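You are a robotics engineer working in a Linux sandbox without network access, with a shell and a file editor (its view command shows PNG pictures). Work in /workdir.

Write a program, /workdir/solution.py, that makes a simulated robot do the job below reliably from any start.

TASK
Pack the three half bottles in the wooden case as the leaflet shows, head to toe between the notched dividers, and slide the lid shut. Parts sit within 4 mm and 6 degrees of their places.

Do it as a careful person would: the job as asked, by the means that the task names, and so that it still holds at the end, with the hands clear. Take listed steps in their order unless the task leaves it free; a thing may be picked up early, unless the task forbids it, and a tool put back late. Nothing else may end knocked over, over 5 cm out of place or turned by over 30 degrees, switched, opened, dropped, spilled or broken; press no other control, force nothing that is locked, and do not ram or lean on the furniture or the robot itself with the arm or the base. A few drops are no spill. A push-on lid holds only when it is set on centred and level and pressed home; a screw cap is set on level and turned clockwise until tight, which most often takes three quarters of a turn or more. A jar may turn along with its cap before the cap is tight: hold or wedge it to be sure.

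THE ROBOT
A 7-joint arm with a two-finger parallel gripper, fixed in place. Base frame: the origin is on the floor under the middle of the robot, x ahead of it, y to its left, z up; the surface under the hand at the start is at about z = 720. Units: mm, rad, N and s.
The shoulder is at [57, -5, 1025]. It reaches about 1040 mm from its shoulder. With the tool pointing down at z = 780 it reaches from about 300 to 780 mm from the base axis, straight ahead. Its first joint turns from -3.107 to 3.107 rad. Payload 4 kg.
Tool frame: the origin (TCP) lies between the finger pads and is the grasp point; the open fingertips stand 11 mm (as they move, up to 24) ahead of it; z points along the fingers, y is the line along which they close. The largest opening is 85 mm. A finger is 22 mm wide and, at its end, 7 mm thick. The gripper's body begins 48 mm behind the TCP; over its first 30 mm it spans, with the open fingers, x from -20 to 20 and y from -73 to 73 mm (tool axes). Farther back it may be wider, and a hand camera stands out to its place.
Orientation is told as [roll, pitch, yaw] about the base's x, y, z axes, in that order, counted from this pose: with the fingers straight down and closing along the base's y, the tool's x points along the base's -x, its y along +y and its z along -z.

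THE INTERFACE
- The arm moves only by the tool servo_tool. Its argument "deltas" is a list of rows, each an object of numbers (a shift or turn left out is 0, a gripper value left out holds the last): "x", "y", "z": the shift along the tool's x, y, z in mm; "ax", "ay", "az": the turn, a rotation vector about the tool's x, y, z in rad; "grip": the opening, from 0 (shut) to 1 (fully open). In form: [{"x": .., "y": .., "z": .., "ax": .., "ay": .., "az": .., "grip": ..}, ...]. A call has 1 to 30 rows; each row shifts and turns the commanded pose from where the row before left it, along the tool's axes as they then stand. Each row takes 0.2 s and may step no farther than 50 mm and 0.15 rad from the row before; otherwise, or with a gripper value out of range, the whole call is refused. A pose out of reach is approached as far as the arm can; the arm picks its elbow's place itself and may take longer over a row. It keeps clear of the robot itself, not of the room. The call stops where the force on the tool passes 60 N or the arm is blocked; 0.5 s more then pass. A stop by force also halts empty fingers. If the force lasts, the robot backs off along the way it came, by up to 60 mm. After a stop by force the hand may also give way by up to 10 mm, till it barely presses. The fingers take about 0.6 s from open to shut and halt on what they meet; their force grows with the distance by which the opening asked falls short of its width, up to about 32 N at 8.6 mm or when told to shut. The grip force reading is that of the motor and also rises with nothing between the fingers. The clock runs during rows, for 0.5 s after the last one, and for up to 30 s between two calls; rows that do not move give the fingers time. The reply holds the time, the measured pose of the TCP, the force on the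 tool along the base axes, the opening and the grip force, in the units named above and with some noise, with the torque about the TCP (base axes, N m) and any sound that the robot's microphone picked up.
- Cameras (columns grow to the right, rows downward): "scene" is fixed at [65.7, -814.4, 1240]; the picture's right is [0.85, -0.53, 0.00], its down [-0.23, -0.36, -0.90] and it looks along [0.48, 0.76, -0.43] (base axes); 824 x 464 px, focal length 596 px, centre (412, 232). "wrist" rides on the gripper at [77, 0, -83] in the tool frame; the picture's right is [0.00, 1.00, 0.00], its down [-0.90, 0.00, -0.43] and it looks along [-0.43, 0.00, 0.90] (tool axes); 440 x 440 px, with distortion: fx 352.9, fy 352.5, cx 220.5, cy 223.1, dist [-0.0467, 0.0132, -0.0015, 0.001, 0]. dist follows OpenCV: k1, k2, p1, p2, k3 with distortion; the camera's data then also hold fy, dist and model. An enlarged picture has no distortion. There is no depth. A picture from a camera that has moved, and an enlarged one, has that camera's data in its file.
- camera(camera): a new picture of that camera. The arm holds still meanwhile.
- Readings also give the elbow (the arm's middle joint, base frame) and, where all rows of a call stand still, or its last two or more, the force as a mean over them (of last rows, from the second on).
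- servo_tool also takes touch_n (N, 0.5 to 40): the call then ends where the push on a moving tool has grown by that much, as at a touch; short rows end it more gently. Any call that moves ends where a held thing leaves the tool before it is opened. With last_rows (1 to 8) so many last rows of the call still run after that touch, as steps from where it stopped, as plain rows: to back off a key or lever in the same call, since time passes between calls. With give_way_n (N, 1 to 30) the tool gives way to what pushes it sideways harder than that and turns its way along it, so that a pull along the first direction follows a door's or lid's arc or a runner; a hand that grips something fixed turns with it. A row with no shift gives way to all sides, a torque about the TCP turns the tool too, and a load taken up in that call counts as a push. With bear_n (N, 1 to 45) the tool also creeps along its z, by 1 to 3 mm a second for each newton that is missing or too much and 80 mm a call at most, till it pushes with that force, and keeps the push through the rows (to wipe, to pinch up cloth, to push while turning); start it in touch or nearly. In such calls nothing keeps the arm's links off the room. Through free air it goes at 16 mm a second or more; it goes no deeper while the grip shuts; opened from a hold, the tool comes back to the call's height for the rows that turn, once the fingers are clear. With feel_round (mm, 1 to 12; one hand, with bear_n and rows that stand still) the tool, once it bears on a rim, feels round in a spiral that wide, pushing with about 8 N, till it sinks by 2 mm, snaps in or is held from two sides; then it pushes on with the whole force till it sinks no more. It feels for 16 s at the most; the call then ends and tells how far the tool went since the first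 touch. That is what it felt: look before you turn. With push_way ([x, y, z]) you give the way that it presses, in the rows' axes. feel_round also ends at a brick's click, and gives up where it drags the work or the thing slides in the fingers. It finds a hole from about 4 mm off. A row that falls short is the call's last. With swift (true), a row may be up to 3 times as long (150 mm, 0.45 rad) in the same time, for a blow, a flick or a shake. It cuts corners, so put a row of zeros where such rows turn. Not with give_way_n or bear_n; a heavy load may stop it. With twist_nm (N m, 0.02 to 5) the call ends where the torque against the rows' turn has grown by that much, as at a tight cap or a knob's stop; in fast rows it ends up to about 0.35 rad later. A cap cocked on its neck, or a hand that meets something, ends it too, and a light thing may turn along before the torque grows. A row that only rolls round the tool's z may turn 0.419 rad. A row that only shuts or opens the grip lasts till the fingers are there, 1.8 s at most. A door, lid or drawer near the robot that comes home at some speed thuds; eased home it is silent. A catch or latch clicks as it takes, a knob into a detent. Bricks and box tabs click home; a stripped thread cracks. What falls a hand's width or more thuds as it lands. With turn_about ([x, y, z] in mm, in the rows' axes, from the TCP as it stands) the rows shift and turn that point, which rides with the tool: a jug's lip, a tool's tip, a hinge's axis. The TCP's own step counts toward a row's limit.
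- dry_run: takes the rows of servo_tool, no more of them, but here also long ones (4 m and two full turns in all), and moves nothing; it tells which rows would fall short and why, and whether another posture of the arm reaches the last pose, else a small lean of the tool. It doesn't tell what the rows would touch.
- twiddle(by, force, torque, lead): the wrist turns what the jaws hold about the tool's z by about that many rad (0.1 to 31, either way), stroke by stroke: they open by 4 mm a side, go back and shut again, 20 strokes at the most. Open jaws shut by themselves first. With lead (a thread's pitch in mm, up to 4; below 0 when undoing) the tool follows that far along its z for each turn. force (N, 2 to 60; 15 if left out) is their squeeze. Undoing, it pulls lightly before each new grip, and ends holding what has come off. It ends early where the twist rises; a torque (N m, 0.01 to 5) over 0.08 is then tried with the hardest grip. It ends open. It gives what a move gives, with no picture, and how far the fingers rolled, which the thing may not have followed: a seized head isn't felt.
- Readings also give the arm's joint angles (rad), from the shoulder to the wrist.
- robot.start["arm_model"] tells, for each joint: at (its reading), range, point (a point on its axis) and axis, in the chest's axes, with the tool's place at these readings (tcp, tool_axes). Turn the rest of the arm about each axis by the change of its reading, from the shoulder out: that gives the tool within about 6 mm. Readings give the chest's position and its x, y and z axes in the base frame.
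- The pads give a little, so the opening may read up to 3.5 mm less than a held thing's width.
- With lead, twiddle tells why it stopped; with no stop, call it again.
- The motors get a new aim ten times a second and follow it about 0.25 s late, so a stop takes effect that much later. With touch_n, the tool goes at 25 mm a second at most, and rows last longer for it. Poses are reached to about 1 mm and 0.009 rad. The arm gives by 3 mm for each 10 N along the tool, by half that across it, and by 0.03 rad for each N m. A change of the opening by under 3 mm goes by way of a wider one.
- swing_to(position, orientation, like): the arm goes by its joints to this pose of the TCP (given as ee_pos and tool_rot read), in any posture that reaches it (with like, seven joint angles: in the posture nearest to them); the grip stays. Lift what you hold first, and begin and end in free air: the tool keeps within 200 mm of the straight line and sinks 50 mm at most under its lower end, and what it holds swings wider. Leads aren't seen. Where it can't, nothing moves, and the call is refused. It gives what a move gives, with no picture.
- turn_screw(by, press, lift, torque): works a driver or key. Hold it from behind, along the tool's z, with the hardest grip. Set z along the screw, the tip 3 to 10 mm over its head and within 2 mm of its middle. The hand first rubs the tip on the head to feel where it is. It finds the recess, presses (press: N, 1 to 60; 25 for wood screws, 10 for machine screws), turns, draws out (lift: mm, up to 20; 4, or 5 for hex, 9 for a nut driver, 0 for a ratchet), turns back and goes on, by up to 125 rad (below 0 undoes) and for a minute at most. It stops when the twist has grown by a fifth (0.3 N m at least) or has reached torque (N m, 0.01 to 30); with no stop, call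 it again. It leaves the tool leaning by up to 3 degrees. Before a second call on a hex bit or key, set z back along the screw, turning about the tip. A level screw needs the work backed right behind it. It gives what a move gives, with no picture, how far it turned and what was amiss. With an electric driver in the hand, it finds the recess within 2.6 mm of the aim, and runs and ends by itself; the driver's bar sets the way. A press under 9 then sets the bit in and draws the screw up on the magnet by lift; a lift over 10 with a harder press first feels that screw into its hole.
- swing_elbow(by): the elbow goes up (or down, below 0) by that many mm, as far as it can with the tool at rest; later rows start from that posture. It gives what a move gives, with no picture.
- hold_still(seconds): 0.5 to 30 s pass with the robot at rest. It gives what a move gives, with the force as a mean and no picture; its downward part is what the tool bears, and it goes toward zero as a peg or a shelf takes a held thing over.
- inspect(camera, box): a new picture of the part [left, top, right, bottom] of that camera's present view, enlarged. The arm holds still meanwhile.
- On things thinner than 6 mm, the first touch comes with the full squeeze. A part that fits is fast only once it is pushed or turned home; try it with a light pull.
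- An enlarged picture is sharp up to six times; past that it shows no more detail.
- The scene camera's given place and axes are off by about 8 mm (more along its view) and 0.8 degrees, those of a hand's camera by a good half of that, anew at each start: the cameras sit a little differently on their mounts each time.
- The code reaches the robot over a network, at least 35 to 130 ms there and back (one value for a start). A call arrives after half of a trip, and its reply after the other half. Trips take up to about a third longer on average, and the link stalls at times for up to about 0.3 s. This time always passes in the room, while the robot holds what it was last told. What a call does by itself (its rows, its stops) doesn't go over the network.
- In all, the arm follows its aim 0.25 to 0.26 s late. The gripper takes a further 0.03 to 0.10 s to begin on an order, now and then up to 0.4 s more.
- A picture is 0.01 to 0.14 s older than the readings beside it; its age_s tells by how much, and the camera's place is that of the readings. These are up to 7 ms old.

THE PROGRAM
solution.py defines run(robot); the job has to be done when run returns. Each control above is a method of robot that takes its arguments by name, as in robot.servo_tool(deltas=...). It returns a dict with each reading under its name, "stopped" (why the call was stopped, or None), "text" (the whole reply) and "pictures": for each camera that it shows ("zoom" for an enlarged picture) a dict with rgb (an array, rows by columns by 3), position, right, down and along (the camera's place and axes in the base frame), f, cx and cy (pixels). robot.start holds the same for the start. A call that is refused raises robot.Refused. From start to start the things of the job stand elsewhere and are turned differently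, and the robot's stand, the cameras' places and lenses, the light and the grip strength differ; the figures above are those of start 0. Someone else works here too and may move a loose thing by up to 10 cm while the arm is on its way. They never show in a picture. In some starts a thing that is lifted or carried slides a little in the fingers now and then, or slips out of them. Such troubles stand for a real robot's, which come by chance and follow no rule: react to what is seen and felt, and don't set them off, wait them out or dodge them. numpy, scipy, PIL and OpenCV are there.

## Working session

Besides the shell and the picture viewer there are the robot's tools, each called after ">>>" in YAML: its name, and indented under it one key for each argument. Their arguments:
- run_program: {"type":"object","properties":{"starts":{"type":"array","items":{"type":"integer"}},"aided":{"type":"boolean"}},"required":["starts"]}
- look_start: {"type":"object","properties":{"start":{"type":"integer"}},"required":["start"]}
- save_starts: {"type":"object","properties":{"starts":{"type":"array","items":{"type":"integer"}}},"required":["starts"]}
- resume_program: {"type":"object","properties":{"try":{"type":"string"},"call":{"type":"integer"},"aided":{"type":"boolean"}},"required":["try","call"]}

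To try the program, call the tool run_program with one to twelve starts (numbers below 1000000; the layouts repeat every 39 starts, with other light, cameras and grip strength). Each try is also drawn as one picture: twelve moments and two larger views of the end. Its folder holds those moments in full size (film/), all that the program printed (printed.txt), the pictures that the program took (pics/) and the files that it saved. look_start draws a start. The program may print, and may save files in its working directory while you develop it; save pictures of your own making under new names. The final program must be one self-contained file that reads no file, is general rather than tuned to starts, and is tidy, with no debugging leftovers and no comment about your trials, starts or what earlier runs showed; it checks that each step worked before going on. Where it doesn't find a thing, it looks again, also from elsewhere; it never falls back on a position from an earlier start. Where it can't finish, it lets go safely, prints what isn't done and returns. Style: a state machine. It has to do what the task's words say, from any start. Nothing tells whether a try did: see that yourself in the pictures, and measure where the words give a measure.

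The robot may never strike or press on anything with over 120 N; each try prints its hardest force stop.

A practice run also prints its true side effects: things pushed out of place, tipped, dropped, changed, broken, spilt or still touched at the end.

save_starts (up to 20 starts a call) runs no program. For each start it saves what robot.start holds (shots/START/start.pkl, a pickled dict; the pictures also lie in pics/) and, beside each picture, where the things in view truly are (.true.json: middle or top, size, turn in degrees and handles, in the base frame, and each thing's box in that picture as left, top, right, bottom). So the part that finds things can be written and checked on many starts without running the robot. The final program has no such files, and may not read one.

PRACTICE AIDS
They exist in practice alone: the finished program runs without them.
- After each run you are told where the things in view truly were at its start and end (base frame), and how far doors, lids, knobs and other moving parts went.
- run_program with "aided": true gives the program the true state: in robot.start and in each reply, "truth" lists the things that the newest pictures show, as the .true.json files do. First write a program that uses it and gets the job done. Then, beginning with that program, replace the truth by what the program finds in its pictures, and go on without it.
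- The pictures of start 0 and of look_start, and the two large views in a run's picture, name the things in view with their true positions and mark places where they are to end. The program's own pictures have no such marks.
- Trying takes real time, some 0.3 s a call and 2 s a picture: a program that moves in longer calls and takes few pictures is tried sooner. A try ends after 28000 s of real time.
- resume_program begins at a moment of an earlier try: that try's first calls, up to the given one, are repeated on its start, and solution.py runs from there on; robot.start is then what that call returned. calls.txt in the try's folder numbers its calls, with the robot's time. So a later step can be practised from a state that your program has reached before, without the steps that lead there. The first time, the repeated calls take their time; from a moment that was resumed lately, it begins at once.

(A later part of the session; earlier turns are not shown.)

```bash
                if abs(lean + turn) < 1.05:
                    ways.append(Way(2 * abs(error - turn) + (0 if stays else 4) + self.effort(onward.pick), grasp, bottle.pose,
                                    cradle @ turned(X, turn) @ grasp.tool, State.SET_ASIDE))
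        return self.cheapest(ways)

    # ------------------------------------------------------------ the lid

    def into_grooves(self):
        seat = self.scene.seat(self.part)
        return self.cheapest(Way(0, grasp, self.part.pose, seat @ grasp.tool, State.SLIDE_LID, 275 * seat[:3, 0] + 40 * Z)
                             for grasp in self.part.grasps())
E
rm src/e_machine.py
python3 - <<'E'
s=open('src/c_vision.py').read()
s=s.replace('''class Shape:
    """A part's sharp edges, and the boxes by which it hides things."""

    layer = "pale"
    symmetry = 1
    plane = 0.0
    posture = np.eye(4)

    def __init__(self, edges, boxes, solids=None):
        self.points, self.boxes, self.solids = np.vstack(edges), boxes, solids or boxes

    def distance(self, points):
        """How far the nearest of the points keeps from the part."""
        return min(np.linalg.norm(points - np.clip(points, low, high), axis=1).min() for low, high in self.solids)
''','''class Solid:
    """Boxes (pairs of corners) that the hand has to keep out of."""

    def __init__(self, solids):
        self.solids = solids

    def distance(self, points):
        """How far the nearest of the points keeps from them."""
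        return min(np.linalg.norm(points - np.clip(points, low, high), axis=1).min() for low, high in self.solids)


class Shape(Solid):
    """A part's sharp edges, and the boxes by which it hides things."""

    layer = "pale"
    symmetry = 1
    posture = np.eye(4)
    plane = lowest = 0.0

    def __init__(self, edges, boxes, solids=None):
        super().__init__(solids or boxes)
        self.points, self.boxes = np.vstack(edges), boxes
''')
s=s.replace('''    symmetry = 2
    plane = DIVIDER_HALF_HEIGHT
''','''    symmetry = 2
    plane = lowest = DIVIDER_HALF_HEIGHT
''')
s=s.replace('''    plane = DIVIDER_HALF_THICK
''','''    plane = lowest = DIVIDER_HALF_THICK
''')
s=s.replace('''    LABEL, CAPSULE = (-70.8, 9.0), (65.0, 119.5)

    def __init__(self):
        self.boxes = [((-120, -25, -25), (35, 25, 25)), ((35, -13, -13), (120, 13, 13))]

    def distance(self, points):
        x, radial = points[:, :1], np.hypot(points[:, 1:2], points[:, 2:])
''','''    LABEL, CAPSULE = (-70.8, 9.0), (65.0, 119.5)
    lowest = BOTTLE_RADIUS

    def __init__(self):
        super().__init__([self.outline()], [((-120, -25, -25), (35, 25, 25)), ((35, -13, -13), (120, 13, 13))],
                         [((-120, -30, -30), (35, 30, 30)), ((35, -15, -15), (120, 15, 15))])

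    def distance(self, points):
        points = points[np.argsort(np.hypot(points[:, 1], points[:, 2]) + np.maximum(np.abs(points[:, 0]) - 120, 0))[:200]]
        x, radial = points[:, :1], np.hypot(points[:, 1:2], points[:, 2:])
''')
open('src/c_vision.py','w').write(s)
s=open('src/b_arm.py').read()
s=s.replace('''    def margin(self, tool):
        """How far, in rad, the arm keeps from its limits and from its stretched postures."""
        elbow, wrist, roll = self.angles(tool)
        return min(elbow - 0.25, self.limits[3] - 0.05 - elbow, wrist - 0.2, self.limits[5] - 0.1 - wrist,
                   self.limits[6] - 0.4 - abs(roll))
''','''    def shoulder_torque(self, tool, elbow, load):
        """In N m, from the weights (N) that act at the elbow, at the wrist and at the TCP."""
        reach = self.reach(tool)
        outward = norm(reach[:2])
        rise = math.atan2(reach[2], outward) + math.atan2(self.forearm * math.sin(elbow),
                                                          self.upper_arm + self.forearm * math.cos(elbow))
        levers = (self.upper_arm * math.cos(rise), outward, outward + self.hand * (tool[:2, 2] @ reach[:2]) / outward)
        return np.dot((19.4, 22.2, 11.5 + load), levers) / 1000

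    def margin(self, tool, load=0.0):
        """How far, in rad, the arm keeps from its limits, from its stretched postures and from overload."""
        elbow, wrist, roll = self.angles(tool)
        return min(elbow - 0.25, self.limits[3] - 0.05 - elbow, wrist - 0.2, self.limits[5] - 0.1 - wrist,
                   self.limits[6] - 0.4 - abs(roll), (self.MOST_TORQUE - self.shoulder_torque(tool, elbow, load)) / 6)
''')
s=s.replace('''from the model that the robot gives at the start."""

''','''from the model that the robot gives at the start."""

    MOST_TORQUE = 36.5

''')
s=s.replace('''            self.reply = self.robot.servo_tool(deltas=rows[first:first + 30], **options)
''','''            try:
                self.reply = self.robot.servo_tool(deltas=rows[first:first + 30], **options)
            except self.robot.Refused as refusal:
                raise Setback(f"the move was refused: {refusal}") from refusal
''')
s=s.replace('''    def move(self, *goals, step=45.0, turn=0.14):''','''    def move(self, *goals, step=45.0, turn=0.14, exact=True):''')
s=s.replace('''        if stopped or distance > 8 or angle > 0.06:''','''        if stopped or exact and (distance > 8 or angle > 0.06):''')
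s=s.replace('''class Slip(Setback):
    """The held part has left the fingers."""


''','').replace('raise Slip(','raise Setback(')
open('src/b_arm.py','w').write(s)
E
cat > src/g_machine.py <<'E'


# ---------------------------------------------------------------- the job

class Packer:
    """The state machine: each state is a method that returns the next state."""

    TRAVEL_Z = TABLE_Z + 200.0
    MOST_SETBACKS, MOST_MOVES, MOST_MOVES_FOR_LABEL = 10, 26, 14

    def __init__(self, robot):
        self.arm, self.scene = Arm(robot), Scene()
        self.part = None  # the part that is being dealt with
        self.hindered = None  # the bottle that it is moved out of the way of
        self.way = None
        self.hold = None  # its pose in the tool's frame while it is held
        self.origin = None  # its pose when it was gripped

    def run(self):
        state = State.SURVEY
        state = _resume(self) or state  #DBG
        while state is not State.DONE:
            _mark(self, state)  #DBG
            try:
                state = getattr(self, state.name.lower())()
            except Setback as setback:
                print(f"{state.name.lower()}, {self.part.name if self.part else 'case'}: {setback}")
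                _p('!!', setback)  #DBG
                if self.part:
                    self.part.setbacks += 1
                hopeless = self.part is None or self.part.setbacks > self.MOST_SETBACKS + 3
                state = State.FINISH if hopeless else State.RECOVER

    # ------------------------------------------------------------ looking

    def travel(self, goal, **pace):
        """Go to a pose, passing above everything on the table."""
        start = self.arm.pose
        over = [self.arm.kinematics.drawn_in(shifted(end, (self.TRAVEL_Z - end[2, 3]) * Z))
                for end in (start, goal) if end[2, 3] < self.TRAVEL_Z - 15]
        self.arm.move(*over if apart(start, goal)[0] > 60 else (), goal, **pace)

    def viewpoint(self, target, distance, tilt, heading=-math.pi):
        """The tool's pose to see a point from, or None; it tilts outward or inward as far as the reach asks."""
        outward = np.cross(target - self.arm.kinematics.shoulder, Z)
        for extra in sorted(np.arange(-8, 16) * 0.05, key=abs):
            tool = tool_pose((0, 0, 0), heading, extra * outward / norm(outward) - tilt * Y)
            tool = shifted(tool, target - carried(tool @ CAMERA_ON_TOOL, distance * np.array([0, -0.13, 1])))
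            if self.arm.kinematics.margin(tool) > 0.1:
                return tool
        return None

    def look(self, *views):
        """Pictures from those of the views that are within reach."""
        shots = []
        for tool in (self.viewpoint(*view) for view in views):
            if tool is not None:
                self.travel(tool, exact=False)
                shots.append(self.arm.shot())
        if not shots:
            raise Setback("no view of the place is within reach")
        return shots

    def look_round(self, target, distance):
        return self.look((target, distance, 0.15, -1.5 * math.pi), (target, distance, 0.7), (target, distance, 0.2),
                         (target, distance, 0.15, -0.5 * math.pi))

    def look_over_table(self, shift=0.0):
        return self.look(*((np.array([610 - shift, y + 2 * shift, TABLE_Z + 40]), 480, 0.35) for y in (-270, 50, 370)))

    def look_at_case(self):
        """Two pictures of the case, whose pose is measured anew; if it was moved, it is searched for."""
        scene = self.scene
        for _ in range(2):
            middle = carried(scene.case, (CASE_RIM - 20) * Z)
            shots = self.look((middle + 55 * Y, 335, 0.35), (middle - 55 * Y, 335, 0.35))
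            if scene.track_case(shots):
                return shots
            if not (scene.retrace_case(shots) or scene.retrace_case(self.look_over_table())):
                break
        raise Setback("the case is not to be seen")

    def sight_divider(self, freedom):
        """Measure in one picture how the held divider sits in the fingers and where the case is."""
        part, shot = self.part, self.arm.shot()
        fit = self.scene.fit([shot], part, shot.tool @ self.hold, freedom, (4, 2, 1, 0.7))
        if fit.share > 0.6 and fit.weakest > 0.5:
            self.hold = inverse(shot.tool) @ fit.pose
        part.pose = shot.tool @ self.hold
        if not self.scene.track_case([shot], (0, 1)):
            raise Setback("the case is not where it was")

    # ------------------------------------------------------------ handling

    def tool_for(self, place):
        """The tool's pose at which the held part has a pose."""
        return place @ inverse(self.hold)

    def lift(self):
        """Raise the held part until it can pass over the case."""
        arm = self.arm
        start = arm.pose
        arm.move(shifted(start, 25 * Z), step=6)
        arm.move(arm.kinematics.drawn_in(shifted(start, self.part.lift_from(start @ self.hold) * Z)), step=25)

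    def bring_over(self, goal):
        self.arm.move(self.arm.kinematics.drawn_in(shifted(self.tool_for(goal), self.part.lift_from(goal) * Z)),
                      step=30, turn=0.12)

    def set_down(self, goal):
        """Lower the held part to a pose until something bears it, and let go."""
        arm, tool = self.arm, self.tool_for(goal)
        middle = self.hold[:3, 3]
        touched = False
        if arm.pose[2, 3] > tool[2, 3] + 20:
            arm.settle(shifted(tool, (arm.pose - tool)[2, 3] * Z), middle, 0.9)
            touched = arm.feel(shifted(tool, 12 * Z), 5, 4.0)
        if touched and arm.pose[2, 3] > tool[2, 3] + 25:
            raise Setback("it met something on the way down")
        if not touched:
            arm.settle(shifted(tool, 12 * Z), middle)
            if not arm.feel(shifted(tool, -10 * Z), 5, 1.0):
                raise Setback("nothing bears it")
        _p('    at', _d(goal, arm.pose @ self.hold))  #DBG
        self.let_go()

    def forget_hold(self):
        """Take the part to be where the hand last had it."""
        part, place = self.part, self.arm.pose @ self.hold
        part.pose, self.hold = part.straightened(place), None
        if isinstance(part, Bottle):
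            part.roll = wrapped(part.roll + turn_of(inverse(part.pose) @ place)[0])

    def let_go(self):
        arm = self.arm
        arm.grip(self.way.grasp.release)
        self.forget_hold()
        arm.feel(backed(arm.pose, 25), 15, 5.0)
        arm.move(backed(arm.pose, 70), exact=False)
        arm.grip(85)

    # ------------------------------------------------------------ states

    def survey(self):
        """Look over the table, find the case, learn the camera's mount from views all round it, and find the parts."""
        scene = self.scene
        for shift in (0, 50, -50):
            overview = self.look_over_table(shift)
            found = scene.spot_case(overview)
            if found is not None:
                middle = carried(found.pose, CASE_RIM * Z)
                shots = self.look((middle, 330, 0.15, -1.5 * math.pi), (middle + 70 * Y, 380, 0.3), (middle, 310, 0.7),
                                  (middle - 70 * Y, 380, 0.3), (middle, 330, 0.15, -0.5 * math.pi))
                if scene.calibrate(overview + shots, found.pose) or scene.calibrate(shots, found.pose):
                    break
        else:
            raise Setback("it is not to be seen")
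        for part in scene.parts:
            fit = scene.spot_level(overview, part)
            part.pose = part.home = fit and fit.pose
        # A closer look at the rack shows the labels, and whatever the overview has missed there.
        seen = [bottle.pose[:3, 3] for bottle in scene.bottles if bottle.pose is not None]
        shots = self.look((np.mean(seen, axis=0), 320, 0.35)) if seen else overview
        for bottle in scene.bottles:
            fit = bottle.pose is not None and scene.identify(shots, bottle, [bottle.pose]) or scene.spot_level(shots, bottle)
            if fit:
                scene.set_part(shots, bottle, fit.pose)
                bottle.home = bottle.pose
        return State.CHOOSE

    def choose(self):
        """Go on with the next part; but first look for any that has not been seen yet."""
        waiting = [part for part in self.scene.parts if not part.packed]
        self.part = min(waiting, key=lambda part: part.pose is not None, default=None)
        self.hindered = None
        return State.FIND if self.part else State.FINISH

    def find(self):
        """Look for the part where it was, if that was on its stand."""
        scene, part = self.scene, self.part
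        if part.pose is None or abs(part.pose[2, 3] - part.rest_height) > 6 or part.pose[2, 2] < 0.99:
            return State.SEARCH
        shots = self.look((part.pose[:3, 3], *part.view))
        level = pose((*part.pose[:2, 3], part.rest_height), yaw_of(part.pose) * Z)
        fit = scene.identify(shots, part, [level])
        if fit is None or fit.share < part.least_share + 0.1 or apart(fit.pose, level)[0] > 8:
            return State.SEARCH
        scene.set_part(shots, part, fit.pose)
        return State.PLAN

    def search(self):
        """Look for the part from several sides: around where it was, then all over the table."""
        scene, part = self.scene, self.part
        unseen = part.pose is None
        targets = [np.array([x, y, TABLE_Z + 50]) for y in (350, 50, -250, 600, -500) for x in (470, 690)]
        if not unseen:
            last = np.r_[part.pose[:2, 3], TABLE_Z + 60]
            targets = [last, *sorted(targets, key=lambda target: norm(target - last))]
        for target in targets:
            shots = self.look_round(target, 380)
            fit = None if unseen else scene.identify(shots, part, [part.pose], FREE)
            if fit is None or fit.share < part.least_share + 0.15:
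                fit = scene.spot_fallen(shots, part, target)
            if fit and norm((fit.pose[:3, 3] - target)[:2]) > 40:
                shots = self.look_round(fit.pose[:3, 3], 350)
                fit = scene.identify(shots, part, [fit.pose], FREE)
            if fit:
                break
        else:
            part.setbacks += self.MOST_SETBACKS // 2
            raise Setback("it is not to be seen")
        scene.set_part(shots, part, fit.pose)
        for other in scene.parts:
            if other is not part and not other.packed and other.pose is not None and apart(other.pose, part.pose)[0] < 200:
                fit = scene.identify(shots, other, [other.pose], FREE)
                if fit and apart(fit.pose, other.pose)[0] > 3:
                    other.pose = fit.pose
        if unseen:
            part.home = part.pose
        return State.CHOOSE if unseen else State.PLAN

    def plan(self):
        """Choose a way to the part's seat, or to a place from which it can go on."""
        scene, part = self.scene, self.part
        if scene.is_seated(part) and self.hindered is None and (not isinstance(part, Bottle) or abs(part.roll) < 0.09
                                                               or part.moves >= self.MOST_MOVES_FOR_LABEL):
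            part.packed = True
            scene.set_case(scene.case)
            return State.PRESS_HOME if isinstance(part, Divider) and not part.lower else State.CHOOSE
        if part.moves >= self.MOST_MOVES:
            return State.FINISH
        planner = Planner(self.arm.kinematics, scene, part)
        if isinstance(part, Bottle):
            return self.plan_bottle(planner)
        if isinstance(part, Divider):
            self.way = (planner.into_slots() or planner.onto_end_wall(part.pose, part.pinches(part.pose))
                        or planner.across_corner())
        else:
            self.way = planner.into_grooves()
        if self.way is None:
            raise Setback("there is no room to grip it")
        return State.PICK

    def plan_bottle(self, planner):
        """A bottle is rolled in a cradle until its label will end on top; a neighbour that leaves no room is moved."""
        scene, part = self.scene, self.part

        def cradles_for(bottle, clear_of):
            return [cradle for cradle in scene.free_cradles(bottle) if apart(cradle, clear_of.pose)[0] > 100]

        if self.hindered:
            cradles = cradles_for(part, self.hindered)
            if any(apart(part.pose, cradle)[0] < 10 for cradle in cradles):
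                return State.CHOOSE
            self.way = planner.into_cradle(cradles)
        else:
            patient = part.moves < self.MOST_MOVES_FOR_LABEL
            self.way = planner.label_up() if patient else planner.label_anyhow(part.pose)
            self.way = self.way or planner.into_cradle(scene.free_cradles(part))
            for other in scene.bottles if self.way is None else ():
                near = min(apart(other.pose, place)[0] for place in (part.pose, scene.seat(part))) < 100
                if other is not part and near and cradles_for(other, part) and other.moves < self.MOST_MOVES_FOR_LABEL:
                    self.part, self.hindered, other.packed = other, part, False
                    return State.FIND
            self.way = self.way or planner.label_anyhow(part.pose)
        if self.way is None:
            raise Setback("there is no room to grip it")
        return State.PICK

    def pick(self):
        """Make sure that the part is still there, go round it gently and shut the fingers."""
        arm, part, grasp = self.arm, self.part, self.way.grasp
        _p('    way', self.way.state.name, 'cost %.2f' % self.way.cost, grasp.tool[:3, 3].round(1), 'z', self.way.pick[:3, 2].round(2), self.way.put[:3, 2].round(2), 'to', _sh(self.way.goal))  #DBG
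        self.travel(arm.kinematics.drawn_in(shifted(backed(self.way.pick, 45), 65 * Z)))
        arm.grip(grasp.opening)
        level = part.pose[2, 2] > 0.9999
        fit = self.scene.fit([arm.shot()], part, part.pose, LEVEL if level else FREE, (3, 1.5, 1))
        if fit.seen > 20 and fit.share < 0.4:
            raise Setback("it has moved")
        if level and fit.share > 0.6 and apart(fit.pose, part.pose)[0] < 3:
            part.pose = between(part.pose, fit.pose, 0.6)
        tool = part.pose @ grasp.approach
        arm.move(backed(tool, 45), backed(tool, 22), step=25)
        arm.settle(backed(tool, 22), slack=0.9)
        if not arm.feel(tool, 4):
            arm.settle(tool, slack=1.2)
        elif apart(arm.pose, tool)[0] > 4:
            raise Setback("the fingers met something")
        else:
            arm.feel(backed(arm.pose, 2), 15)
        part.moves += 1
        self.origin = part.pose
        miss = inverse(arm.pose) @ tool
        arm.clasp(grasp.width)
        # The pads centre the part and square it; what else the hand is off by stays.
        self.hold = pose(miss[:3, 3] * (1, 0, 1), turn_of(miss) * Y) @ inverse(grasp.tool)
        arm.shot()  #DBG
        return State.CARRY

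    def carry(self):
        arm, part, goal = self.arm, self.part, self.way.goal
        if isinstance(part, Lid) and self.scene.lid_depth(self.origin):
            return State.SLIDE_LID
        if isinstance(part, Bottle) and apart(part.straightened(goal), self.origin)[0] < 8 and self.origin[2, 2] > 0.998:
            arm.move(shifted(arm.pose, 12 * Z), step=6)
            arm.move(shifted(self.tool_for(goal), 12 * Z), turn=0.1)
            return self.way.state
        self.lift()
        if isinstance(part, Bottle) and arm.opening < arm.held_width - 1.0:
            raise Setback("it has slid toward the fingertips")
        if not isinstance(part, Lid):
            self.bring_over(goal)
        return self.way.state

    def slot_divider(self):
        """Level the divider on the case's sides, line it up over its slots and lower it, giving way to the sides."""
        arm, scene, part = self.arm, self.scene, self.part
        rest = inverse(scene.case) @ self.way.goal
        drop = CASE_RIM + DIVIDER_HALF_HEIGHT - rest[2, 3]
        self.sight_divider((1,))
        # Pressed on both walls, it turns back from any slide in the fingers, and its height there is known.
        on_rim = scene.case @ shifted(rest, drop * Z - math.copysign(14, rest[0, 3]) * X)
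        arm.settle(shifted(self.tool_for(on_rim), (arm.pose - self.tool_for(on_rim))[2, 3] * Z), slack=0.9)
        if not arm.feel(shifted(self.tool_for(on_rim), -6 * Z), 7, 1.5):
            raise Setback("the case's sides do not bear it")
        _p('    levelled', _d(on_rim, arm.pose @ self.hold))  #DBG
        sunk = (arm.pose - self.tool_for(on_rim))[2, 3]
        if sunk > 11:
            raise Setback("it hangs askew")
        self.hold = inverse(arm.pose) @ shifted(arm.pose @ self.hold, -sunk * Z)
        arm.move(shifted(self.tool_for(scene.case @ rest), (drop + 6) * Z), step=8)
        self.sight_divider((0, 1))
        tool = self.tool_for(scene.case @ rest)
        entry = shifted(tool, (drop + 3) * Z)
        arm.settle(entry, carried(self.hold, -DIVIDER_HALF_HEIGHT * Z))
        touched = arm.feel(shifted(arm.pose, -11 * Z), 4, 1.0, 1.5)
        if abs(arm.load()[1] @ arm.pose[:3, 1]) > 0.14 or touched and arm.pose[2, 3] > entry[2, 3] - 6:
            raise Setback("it missed the slots")
        # A rub at the end far from the fingers would pivot the divider and jam it, so it keeps to the near end.
        near = (tool @ self.hold)[:3, 0] * np.sign(self.hold[0, 0])
        rubs = 0
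        for depth in (16, 34, drop + 3):
            while arm.feel(shifted(entry, 0.7 * near - depth * Z), 4, 2.0, 1.5) and apart(arm.pose, tool)[0] > 12:
                rubs += 1
                if rubs > 2:
                    raise Setback("it stuck in the slots")
        arm.shot()  #DBG
        self.let_go()
        part.pose = scene.seat(part)
        return State.CHECK

    def seat_bottle(self):
        self.set_down(self.way.goal)
        return State.CHECK

    def slide_lid(self):
        """Feel for the grooves from above, as the lid's nose hangs low by an unknown amount, then push it home."""
        arm, lid = self.arm, self.part

        def at(depth, height=0.7):
            return self.tool_for(self.scene.case @ lid.in_grooves(depth, height))

        entered = self.scene.lid_depth(self.origin)
        if entered is None:
            arm.move(at(-12, 50), step=25, turn=0.1)
            if arm.feel(at(-12, 11), 3, 4.0):
                raise Setback("it met something in front of the case")
            for height in np.arange(11, -3, -1.5):
                arm.settle(at(-4, height), carried(self.hold, -LID_HALF_X * X))
                if not arm.feel(at(14, height), 2.5, 1.0):
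                    break
                arm.feel(at(-4, height), 20)
            else:
                raise Setback("it does not enter the grooves")
            _p('    entered at', height)  #DBG
            arm.feel(at(30), 4, 1.0, 2.0)
            entered = 30
        force = 5
        for depth in (depth for depth in (80, 160, lid.HOME_DEPTH - 10) if depth > entered):
            while arm.feel(at(depth), force, 4.0, 1.5) and force < 11:
                force += 2
        arm.feel(at(lid.HOME_DEPTH + 5), force, 1.0, 1.5)
        _p('    at', _d(self.scene.seat(lid), arm.pose @ self.hold))  #DBG
        self.let_go()
        return State.CHECK

    def set_aside(self):
        self.set_down(self.way.goal)
        return State.CHOOSE if self.hindered else State.FIND

    def check(self):
        """Look whether the part is in its seat, and whether the bottles that were packed still are."""
        scene, part = self.scene, self.part
        shots = self.look_at_case()
        for other in scene.bottles if isinstance(part, Bottle) else ():
            if other.packed:
                fit = scene.identify(shots, other, [other.pose])
                other.pose = fit.pose if fit else other.pose
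                other.packed = fit is not None and scene.is_seated(other)
        if isinstance(part, Lid):
            fit = scene.fit(shots, part, scene.seat(part), (0,), (6, 3, 2, 1))
            fit = fit if fit.weakest > 0.5 else None
        else:
            fit = scene.identify(shots, part, [scene.seat(part)], (0, 1, 2, 4, 5))
        if fit is None:
            return State.FIND
        scene.set_part(shots, part, fit.pose)
        return State.PLAN

    def press_home(self):
        """Press an upper divider down near each end with the shut fingers, since the lid has to pass over it."""
        arm, part, seat = self.arm, self.part, self.scene.seat(self.part)
        part.packed = False
        arm.grip(0)
        heading = yaw_of(seat) + math.pi * round((heading_of(arm.pose) - yaw_of(seat)) / math.pi)
        heights = []
        for along in (-75, 75, -75, 75):
            top = carried(seat, (along, 0, DIVIDER_HALF_HEIGHT))
            tools = [backed(tool_pose(top + 11 * abs(math.sin(pitch)) * Z, heading, pitch * seat[:3, 1]), tip_reach(0))
                     for pitch in (0, -0.2, 0.2)]
            tool = max(tools, key=lambda tool: min(arm.kinematics.margin(tool), 0.2))
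            arm.move(shifted(tool, 40 * Z), shifted(tool, 14 * Z), step=30)
            arm.feel(shifted(tool, -5 * Z), 8 + 3 * len(heights), 1.0)
            heights.append(arm.pose[2, 3] - tool[2, 3])
            _p('    pressed', round(heights[-1], 1))  #DBG
            arm.move(shifted(tool, 40 * Z), step=20)
            if len(heights) > 1 and max(heights[-2:]) < 1.2:
                part.packed = True
                break
        arm.grip(85)
        if part.packed:
            return State.CHOOSE
        part.pose = shifted(seat, max(5.0, np.mean(heights[-2:])) * Z)
        return State.PLAN

    def recover(self):
        """Free the hand and draw it back, then look at the case and for the part."""
        arm, part = self.arm, self.part
        arm.shot()  #DBG
        if arm.held_width:
            return State.PUT_BACK
        if self.hold is not None:
            self.forget_hold()
        elif self.way and arm.opening < self.way.grasp.opening - 2:
            arm.grip(self.way.grasp.opening)
        if arm.pose[2, 3] < self.TRAVEL_Z:
            arm.feel(backed(arm.pose, 70), 15, 5.0)
        arm.grip(85)
        return State.CHECK if part.setbacks <= self.MOST_SETBACKS else State.FINISH

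    def put_back(self):
        """Set the held part down to grip it anew: a divider held upright on the end wall, else where it was taken."""
        arm, part, grasp = self.arm, self.part, self.way.grasp
        if isinstance(part, Lid):
            place = arm.pose @ self.hold
            if (self.scene.lid_depth(place) or 0) > 40:
                self.let_go()
                return State.CHECK
            if apart(place, self.origin)[0] > 130:
                arm.feel(shifted(arm.pose, 45 * self.scene.case[:3, 0]), 15, 3.0, 2.0)
        arm.feel(shifted(arm.pose, part.lift_from(arm.pose @ self.hold) * Z), 25, 4.0, 8.0)
        goal = self.origin
        if isinstance(part, Divider) and grasp.width == part.THICK:
            self.look_at_case()
            way = Planner(arm.kinematics, self.scene, part).onto_end_wall(self.origin, [grasp])
            goal = way.goal if way else goal
        self.bring_over(goal)
        try:
            self.set_down(goal)
        except Setback:
            if not arm.held_width:
                raise
            arm.feel(shifted(arm.pose, -100 * Z), 5, 4.0)
            self.let_go()
        return State.CHECK if part.setbacks <= self.MOST_SETBACKS else State.FINISH

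    def finish(self):
        """Leave the hand open and clear, and tell what is left undone."""
        arm = self.arm
        with contextlib.suppress(Setback):
            if arm.held_width:
                arm.feel(shifted(arm.pose, -150 * Z), 5, 4.0)
                self.let_go()
            arm.feel(shifted(arm.pose, max(0.0, self.TRAVEL_Z + 40 - arm.pose[2, 3]) * Z), 20, 5.0)
        undone = [part.name for part in self.scene.parts if not part.packed]
        print(f"Not packed: {', '.join(undone)}." if undone else "The case is packed and shut.")
        return State.DONE


def run(robot):
    robot = _Log(robot)  #DBG
    Packer(robot).run()
E
sed -i 's/^import enum/import contextlib\nimport enum/' src/a_head.py
python3 - <<'E'
s=open('/workdir/dev/log.py').read()
a=s.index('    def flat(o):');b=s.index('np.set_printoptions')
s=s[:a]+'''    _os.makedirs('states', exist_ok=True)
    sc = m.scene
    _pk.dump(dict(state=state.name, case=sc.case, mount=sc.vision.mount, part=sc.parts.index(m.part) if m.part else None, hold=m.hold,
                  parts=[{k: v for k, v in p.__dict__.items() if k in ('name', 'pose', 'home', 'packed', 'moves', 'setbacks', 'roll', 'label')} for p in sc.parts]), open('states/%d_%s.pkl' % (r.n, state.name), 'wb'))
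def _resume(m):
    if not _RESUME: return None
    import glob
    d = _pk.load(open(sorted(glob.glob('/workdir/runs/%s/states/%d_*.pkl' % _RESUME[:2]), key=_os.path.getmtime)[0], 'rb'))
    sc = m.scene; sc.case = d['case']; sc.vision.mount = d['mount']
    for p, e in zip(sc.parts, d['parts']): p.__dict__.update(e)
    m.part = sc.parts[d['part']] if d['part'] is not None else None
    m.arm.reply = m.arm.robot.now
    if 'width' not in m.arm.reply: m.arm.send([{}])
    return State[d['state']]
'''+s[b:]
open('/workdir/dev/log.py','w').write(s)
s=open('/workdir/dev/lib.py').read()
s+='''
_p=_st=_mark=lambda *a: None
_sh=_d=lambda *a: ''
def states_of(run):
    fs=glob.glob(sorted(glob.glob('/workdir/runs/%s*'%run))[0]+'/states/*')
    import os
    return sorted((int(f.split('/')[-1].split('_')[0]),os.path.getmtime(f),f) for f in fs)
def scene_at(run,i):
    d=pickle.load(open([f for n,_,f in states_of(run) if n<=i][-1],'rb'))
    sc=Scene();sc.case=d['case'];sc.vision.mount=d['mount']
    for p,e in zip(sc.parts,d['parts']): p.__dict__.update(e)
    return sc,(sc.parts[d['part']] if d['part'] is not None else None),d
'''
open('/workdir/dev/lib.py','w').write(s)
E
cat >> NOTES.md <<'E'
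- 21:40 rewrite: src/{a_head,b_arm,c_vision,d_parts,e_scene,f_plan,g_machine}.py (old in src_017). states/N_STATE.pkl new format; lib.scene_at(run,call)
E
dev/mk.sh && python3 -m pyflakes solution.py 2>&1 | head; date
```

```text
python3.13: No module named pyflakes
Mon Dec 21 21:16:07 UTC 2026
```

```bash
cd /workdir && ls && wc -l src/*.py dev/*.py && cat dev/mk.sh && cat src/a_head.py src/b_arm.py
```

```text
__pycache__
dev
pics
runs
shots
solution.py
src
src_017
start0
    97 src/a_head.py
   217 src/b_arm.py
   449 src/c_vision.py
   181 src/d_parts.py
   134 src/e_scene.py
   151 src/f_plan.py
   492 src/g_machine.py
    59 dev/ba.py
    64 dev/base.py
    39 dev/e1.py
    24 dev/e2.py
    27 dev/e3.py
    15 dev/e4.py
     4 dev/e5.py
    21 dev/geo.py
    64 dev/lib.py
    54 dev/log.py
     9 dev/mont.py
    30 dev/p1.py
     5 dev/pv.py
    16 dev/slides.py
    15 dev/slips.py
    18 dev/t1.py
    12 dev/t2.py
     8 dev/t3.py
    14 dev/t4.py
    14 dev/t5.py
    10 dev/t6.py
    11 dev/t7.py
     4 dev/v1.py
  2258 total
#!/bin/bash
# mk.sh [try call] [extra.py]
cd /workdir
R=None; if [ -n "$2" ]; then R="('$1', $2)"; X=$3; else X=$1; fi
(cat src/*.py dev/log.py; echo "_RESUME = $R"; [ -n "$X" ] && cat $X) > solution.py; python3 -m py_compile solution.py
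"""Pack three half bottles between notched dividers in a wooden case and slide its lid shut.

Units are mm, rad, N and s. A pose is a 4 x 4 matrix in the robot's base frame.
"""
import contextlib
import enum
import itertools
import math

import cv2
import numpy as np
from scipy import fft, ndimage
from scipy.spatial.transform import Rotation

TABLE_Z = 720.0

# The case: origin on the table under its middle, +x toward the mouth where the lid goes in.
CASE_HALF_X, CASE_HALF_Y, WALL = 137.0, 135.0, 12.0
CASE_FLOOR, CASE_RIM = 6.0, 97.4
GROOVE_LOW, GROOVE_HIGH = 83.4, 90.6
SLOT_X, SLOT_BACK = 80.0, 128.0

# A divider: origin in its middle, x along it, z up.
DIVIDER_HALF_LENGTH, DIVIDER_HALF_THICK, DIVIDER_HALF_HEIGHT = 127.0, 4.0, 19.0
NOTCH_PITCH, BODY_NOTCH, NECK_NOTCH = 74.0, 30.5, 15.5

# A bottle: origin on its axis at half its length, +x toward the neck.
BOTTLE_HALF_LENGTH, BOTTLE_RADIUS, NECK_RADIUS = 120.0, 30.0, 15.0

# The lid: origin in the middle of its underside, +x toward the batten.
LID_HALF_X, LID_HALF_Y, LID_THICK = 130.5, 127.0, 6.0
BATTEN_WIDTH, BATTEN_HALF_LENGTH, BATTEN_TOP = 16.0, 122.0, 22.0

X, Y, Z = np.eye(3)


# ---------------------------------------------------------------- poses

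def pose(position=(0.0, 0.0, 0.0), turn=(0.0, 0.0, 0.0)):
    """The pose at a position, turned by a rotation vector."""
    matrix = np.eye(4)
    matrix[:3, :3] = Rotation.from_rotvec(np.asarray(turn, float)).as_matrix()
    matrix[:3, 3] = position
    return matrix


def turned(axis, angle):
    return pose(turn=axis * angle)


def inverse(matrix):
    result = np.eye(4)
    result[:3, :3] = matrix[:3, :3].T
    result[:3, 3] = -matrix[:3, :3].T @ matrix[:3, 3]
    return result


def carried(matrix, points):
    """Points given in a pose's own frame, in the frame that the pose is given in."""
    return np.asarray(points, float) @ matrix[:3, :3].T + matrix[:3, 3]


def shifted(matrix, offset):
    """The pose moved along the base's axes."""
    return pose(offset) @ matrix


def turn_of(matrix):
    return Rotation.from_matrix(matrix[:3, :3]).as_rotvec()


def yaw_of(matrix):
    return math.atan2(matrix[1, 0], matrix[0, 0])


def wrapped(angle):
    return (angle + math.pi) % (2 * math.pi) - math.pi


def norm(vector):
    return float(np.linalg.norm(vector))


def apart(first, second):
    """The distance and the angle between two poses."""
    step = inverse(first) @ second
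    return norm(step[:3, 3]), norm(turn_of(step))


def between(first, second, share):
    result = first @ pose(turn=share * turn_of(inverse(first) @ second))
    result[:3, 3] = first[:3, 3] + share * (second[:3, 3] - first[:3, 3])
    return result


TOOL_DOWN = turned(Y, math.pi)
CAMERA_ON_TOOL = pose((77.0, 0.0, -83.3), -0.4448 * Y) @ turned(Z, math.pi / 2)


# ---------------------------------------------------------------- the arm

class Setback(Exception):
    """A step did not work out."""


def tool_pose(position, heading, lean=(0.0, 0.0, 0.0)):
    """The tool pointing down, turned by a heading, then leaned by a rotation vector in the base's axes."""
    return pose(position, lean) @ turned(Z, heading) @ TOOL_DOWN


def heading_of(tool):
    _, _, z, w = Rotation.from_matrix((tool @ inverse(TOOL_DOWN))[:3, :3]).as_quat()
    return wrapped(2 * math.atan2(z, w))


def backed(tool, distance):
    """The tool drawn back along its own axis."""
    return tool @ pose((0, 0, -distance))


def tip_reach(opening):
    """How far the fingertips stand ahead of the TCP."""
    return math.sqrt(57.15 ** 2 - (opening / 2 - 5.0) ** 2) - 32.9


def hand_points(opening):
    """Points on the outside of the hand, in the tool's frame."""
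    half, tip = opening / 2, tip_reach(opening)
    outline = [(0, 0), (7, 0), (14, 6.5), (14, 14), (14, 22), (14, 30), (14, 38), (20, 41), (26, 43.5), (30, 46.5),
               (33, 50)]
    outline = [(half + out, tip - back) for out, back in outline]
    outline += list(np.linspace(outline[-1], (72 - (85 - opening) / 10, -68), 9))
    points = [(x, s * y, z) for y, z in outline for s in (-1, 1) for x in (-11, 0, 11)]
    points += [(x, y, -80) for x in (-55, -30, 30, 65, 100) for y in (-30, 0, 30)]
    points += [(x, y, z) for x, y in ((-48, 0), (48, 0), (0, -48), (0, 48)) for z in (-130, -180, -240, -310)]
    return np.array(points)


def whole_steps(values, least):
    """Values rounded to whole numbers; those under the least count as none."""
    return np.where(np.abs(values) < least, 0.0, np.round(values))


class Kinematics:
    """What the arm can reach with its elbow up, from the model that the robot gives at the start."""

    MOST_TORQUE = 36.5

    def __init__(self, start):
        model = start["arm_model"]
        points = np.array(model["point"])
        self.shoulder = np.array(start["chest position"]) + points[1] @ np.array(start["chest axes"])
        self.upper_arm, self.forearm = norm(points[3] - points[1]), norm(points[5] - points[3])
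        self.hand = norm(points[5] - model["tcp"])
        self.limits = np.array(model["range"])[:, 1]

    def reach(self, tool):
        """From the shoulder to the wrist."""
        return tool[:3, 3] - self.hand * tool[:3, 2] - self.shoulder

    def azimuth(self, tool):
        x, y, _ = self.reach(tool)
        return math.atan2(y, x)

    def angles(self, tool):
        """The bend of the elbow, the bend of the wrist and the roll of the last joint."""
        reach, upper, fore = self.reach(tool), self.upper_arm, self.forearm
        span = norm(reach)
        ahead = reach / span
        up = (Z - ahead[2] * ahead) / math.hypot(ahead[0], ahead[1])
        elbow = math.acos(min(1, max(-1, (span ** 2 - upper ** 2 - fore ** 2) / (2 * upper * fore))))
        droop = math.atan2(upper * math.sin(elbow), fore + upper * math.cos(elbow))
        x, y, z = (ahead * math.cos(droop) - up * math.sin(droop)) @ tool[:3, :3]
        return elbow, math.atan2(math.hypot(x, y), z), math.atan2(y, x)

    def drawn_in(self, tool):
        """The pose, moved toward the robot by as much as it lies out of reach."""
        reach = self.reach(tool)
        outward = norm(reach[:2])
        excess = outward - math.sqrt((self.upper_arm + self.forearm - 5) ** 2 - reach[2] ** 2)
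        return shifted(tool, -max(0, excess) / outward * reach * (1, 1, 0))

    def shoulder_torque(self, tool, elbow, load):
        """In N m, from the weights (N) that act at the elbow, at the wrist and at the TCP."""
        reach = self.reach(tool)
        outward = norm(reach[:2])
        rise = math.atan2(reach[2], outward) + math.atan2(self.forearm * math.sin(elbow),
                                                          self.upper_arm + self.forearm * math.cos(elbow))
        levers = (self.upper_arm * math.cos(rise), outward, outward + self.hand * (tool[:2, 2] @ reach[:2]) / outward)
        return np.dot((19.4, 22.2, 11.5 + load), levers) / 1000

    def margin(self, tool, load=0.0):
        """How far, in rad, the arm keeps from its limits, from its stretched postures and from overload."""
        elbow, wrist, roll = self.angles(tool)
        return min(elbow - 0.25, self.limits[3] - 0.05 - elbow, wrist - 0.2, self.limits[5] - 0.1 - wrist,
                   self.limits[6] - 0.4 - abs(roll), (self.MOST_TORQUE - self.shoulder_torque(tool, elbow, load)) / 6)


class Arm:
    """Moves the tool by poses in the base frame and keeps the latest readings."""

    TURN_STEP = math.radians(0.5)

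    def __init__(self, robot):
        self.robot = robot
        self.reply = robot.start
        self.kinematics = Kinematics(robot.start)
        self.held_width = 0.0
        self.bias = Shot(robot.start["pictures"]["wrist"]).tool[:3, 3] - robot.start["ee_pos"]

    @property
    def pose(self):
        result = pose(self.reply["ee_pos"] + self.bias)
        result[:3, :3] = Rotation.from_euler("xyz", self.reply["tool_rot"]).as_matrix()
        return result @ TOOL_DOWN

    @property
    def opening(self):
        return self.reply["width"]

    def path(self, start, goal, step, turn):
        """Poses from start to goal, spinning the way round that the last joint allows."""
        arm = self.kinematics
        spin = wrapped(heading_of(goal) - heading_of(start))
        if apart(start, goal)[0] > 150 or abs(spin) > 0.3:
            wanted = arm.angles(goal)[2] - self.reply["joint angles"][6] + arm.azimuth(goal) - arm.azimuth(start)
            spin += 2 * math.pi * round((wanted - spin) / (2 * math.pi))
        unspun = goal.copy()
        unspun[:3, :3] = (turned(Z, -spin) @ goal)[:3, :3]
        distance, tilt = apart(start, unspun)
        count = max(1, math.ceil(max(distance / step, (abs(spin) + tilt) / turn)))
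        speeds = np.r_[0.4, np.ones(count), 0.6, 0.25] if count > 1 and step > 10 else np.ones(count)
        poses = []
        for share in np.cumsum(speeds) / speeds.sum():
            poses.append(between(start, unspun, share))
            poses[-1][:3, :3] = (turned(Z, share * spin) @ poses[-1])[:3, :3]
        return [*map(arm.drawn_in, poses[:-1]), poses[-1]]

    @staticmethod
    def rows(start, poses):
        result = []
        for before, after in zip([start, *poses], poses):
            step = inverse(before) @ after
            values = np.r_[step[:3, 3], turn_of(step)]
            result.append(dict(zip(("x", "y", "z", "ax", "ay", "az"), map(float, values))))
        return result

    def send(self, rows, **options):
        """Run rows; tells why they were stopped, or None."""
        for first in range(0, len(rows), 30):
            try:
                self.reply = self.robot.servo_tool(deltas=rows[first:first + 30], **options)
            except self.robot.Refused as refusal:
                raise Setback(f"the move was refused: {refusal}") from refusal
            _st(self, '      send')  #DBG
            if self.opening < self.held_width - 5:
                self.held_width = 0.0
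                raise Setback("it left the fingers")
            if self.reply["stopped"]:
                return self.reply["stopped"]
        return None

    def move(self, *goals, step=45.0, turn=0.14, exact=True):
        """Go through free air by way of the goals, and come to rest."""
        start = self.pose
        poses = [start]
        for goal in goals:
            poses += self.path(poses[-1], goal, step, turn)
        stopped = self.send(self.rows(start, poses[1:]) + [{}, {}])
        distance, angle = apart(self.pose, goals[-1])
        if stopped or exact and (distance > 8 or angle > 0.06):
            raise Setback(f"the arm fell short: {stopped or 'out of reach'}")

    def feel(self, goal, force, step=2.0, give_way=25.0):
        """Go slowly and straight toward the goal's place; tells whether something was touched on the way."""
        start = self.pose
        way = shifted(start, goal[:3, 3] - start[:3, 3])
        rows = self.rows(start, self.path(start, way, step, 1.0))
        return bool(self.send(rows, touch_n=force, give_way_n=give_way))

    def settle(self, goal, point=(0.0, 0.0, 0.0), slack=0.6):
        """Bring a point that rides with the tool to where the goal has it, as near as the arm's steps allow."""
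        for attempt in range(6):
            start = self.pose
            turn = whole_steps(turn_of(goal @ inverse(start)) / self.TURN_STEP, slack + 0.15 * attempt)
            aim = pose(turn=self.TURN_STEP * turn) @ start
            aim[:3, 3] = start[:3, 3]
            shift = whole_steps(carried(goal, point) - carried(aim, point), slack + 0.12 * attempt)
            _p('      settle', attempt, (carried(goal, point) - carried(start, point)).round(1), (1000 * turn_of(goal @ inverse(start))).round(0))  #DBG
            if not (turn.any() or shift.any()):
                return
            self.send(self.rows(start, self.path(start, shifted(aim, shift), 10, 0.05)), give_way_n=25)

    def load(self):
        """The mean force and torque on the tool at rest."""
        self.send([{}] * 4)
        return np.array(self.reply["wrist_force"]), np.array(self.reply["torque"])

    def grip(self, opening):
        self.held_width = 0.0
        self.send([{"grip": float(np.clip(opening / 85.0, 0, 1))}, {}])

    def clasp(self, width):
        """Shut the fingers on something of a width."""
        self.grip(0)
        if abs(self.opening + 1.5 - width) > 3.5:
            raise Setback("the fingers missed it")
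        self.held_width = self.opening

    def shot(self):
        """A picture of the wrist camera."""
        shot = Shot(self.robot.camera(camera="wrist")["pictures"]["wrist"])
        shot.opening = self.opening
        return shot
```

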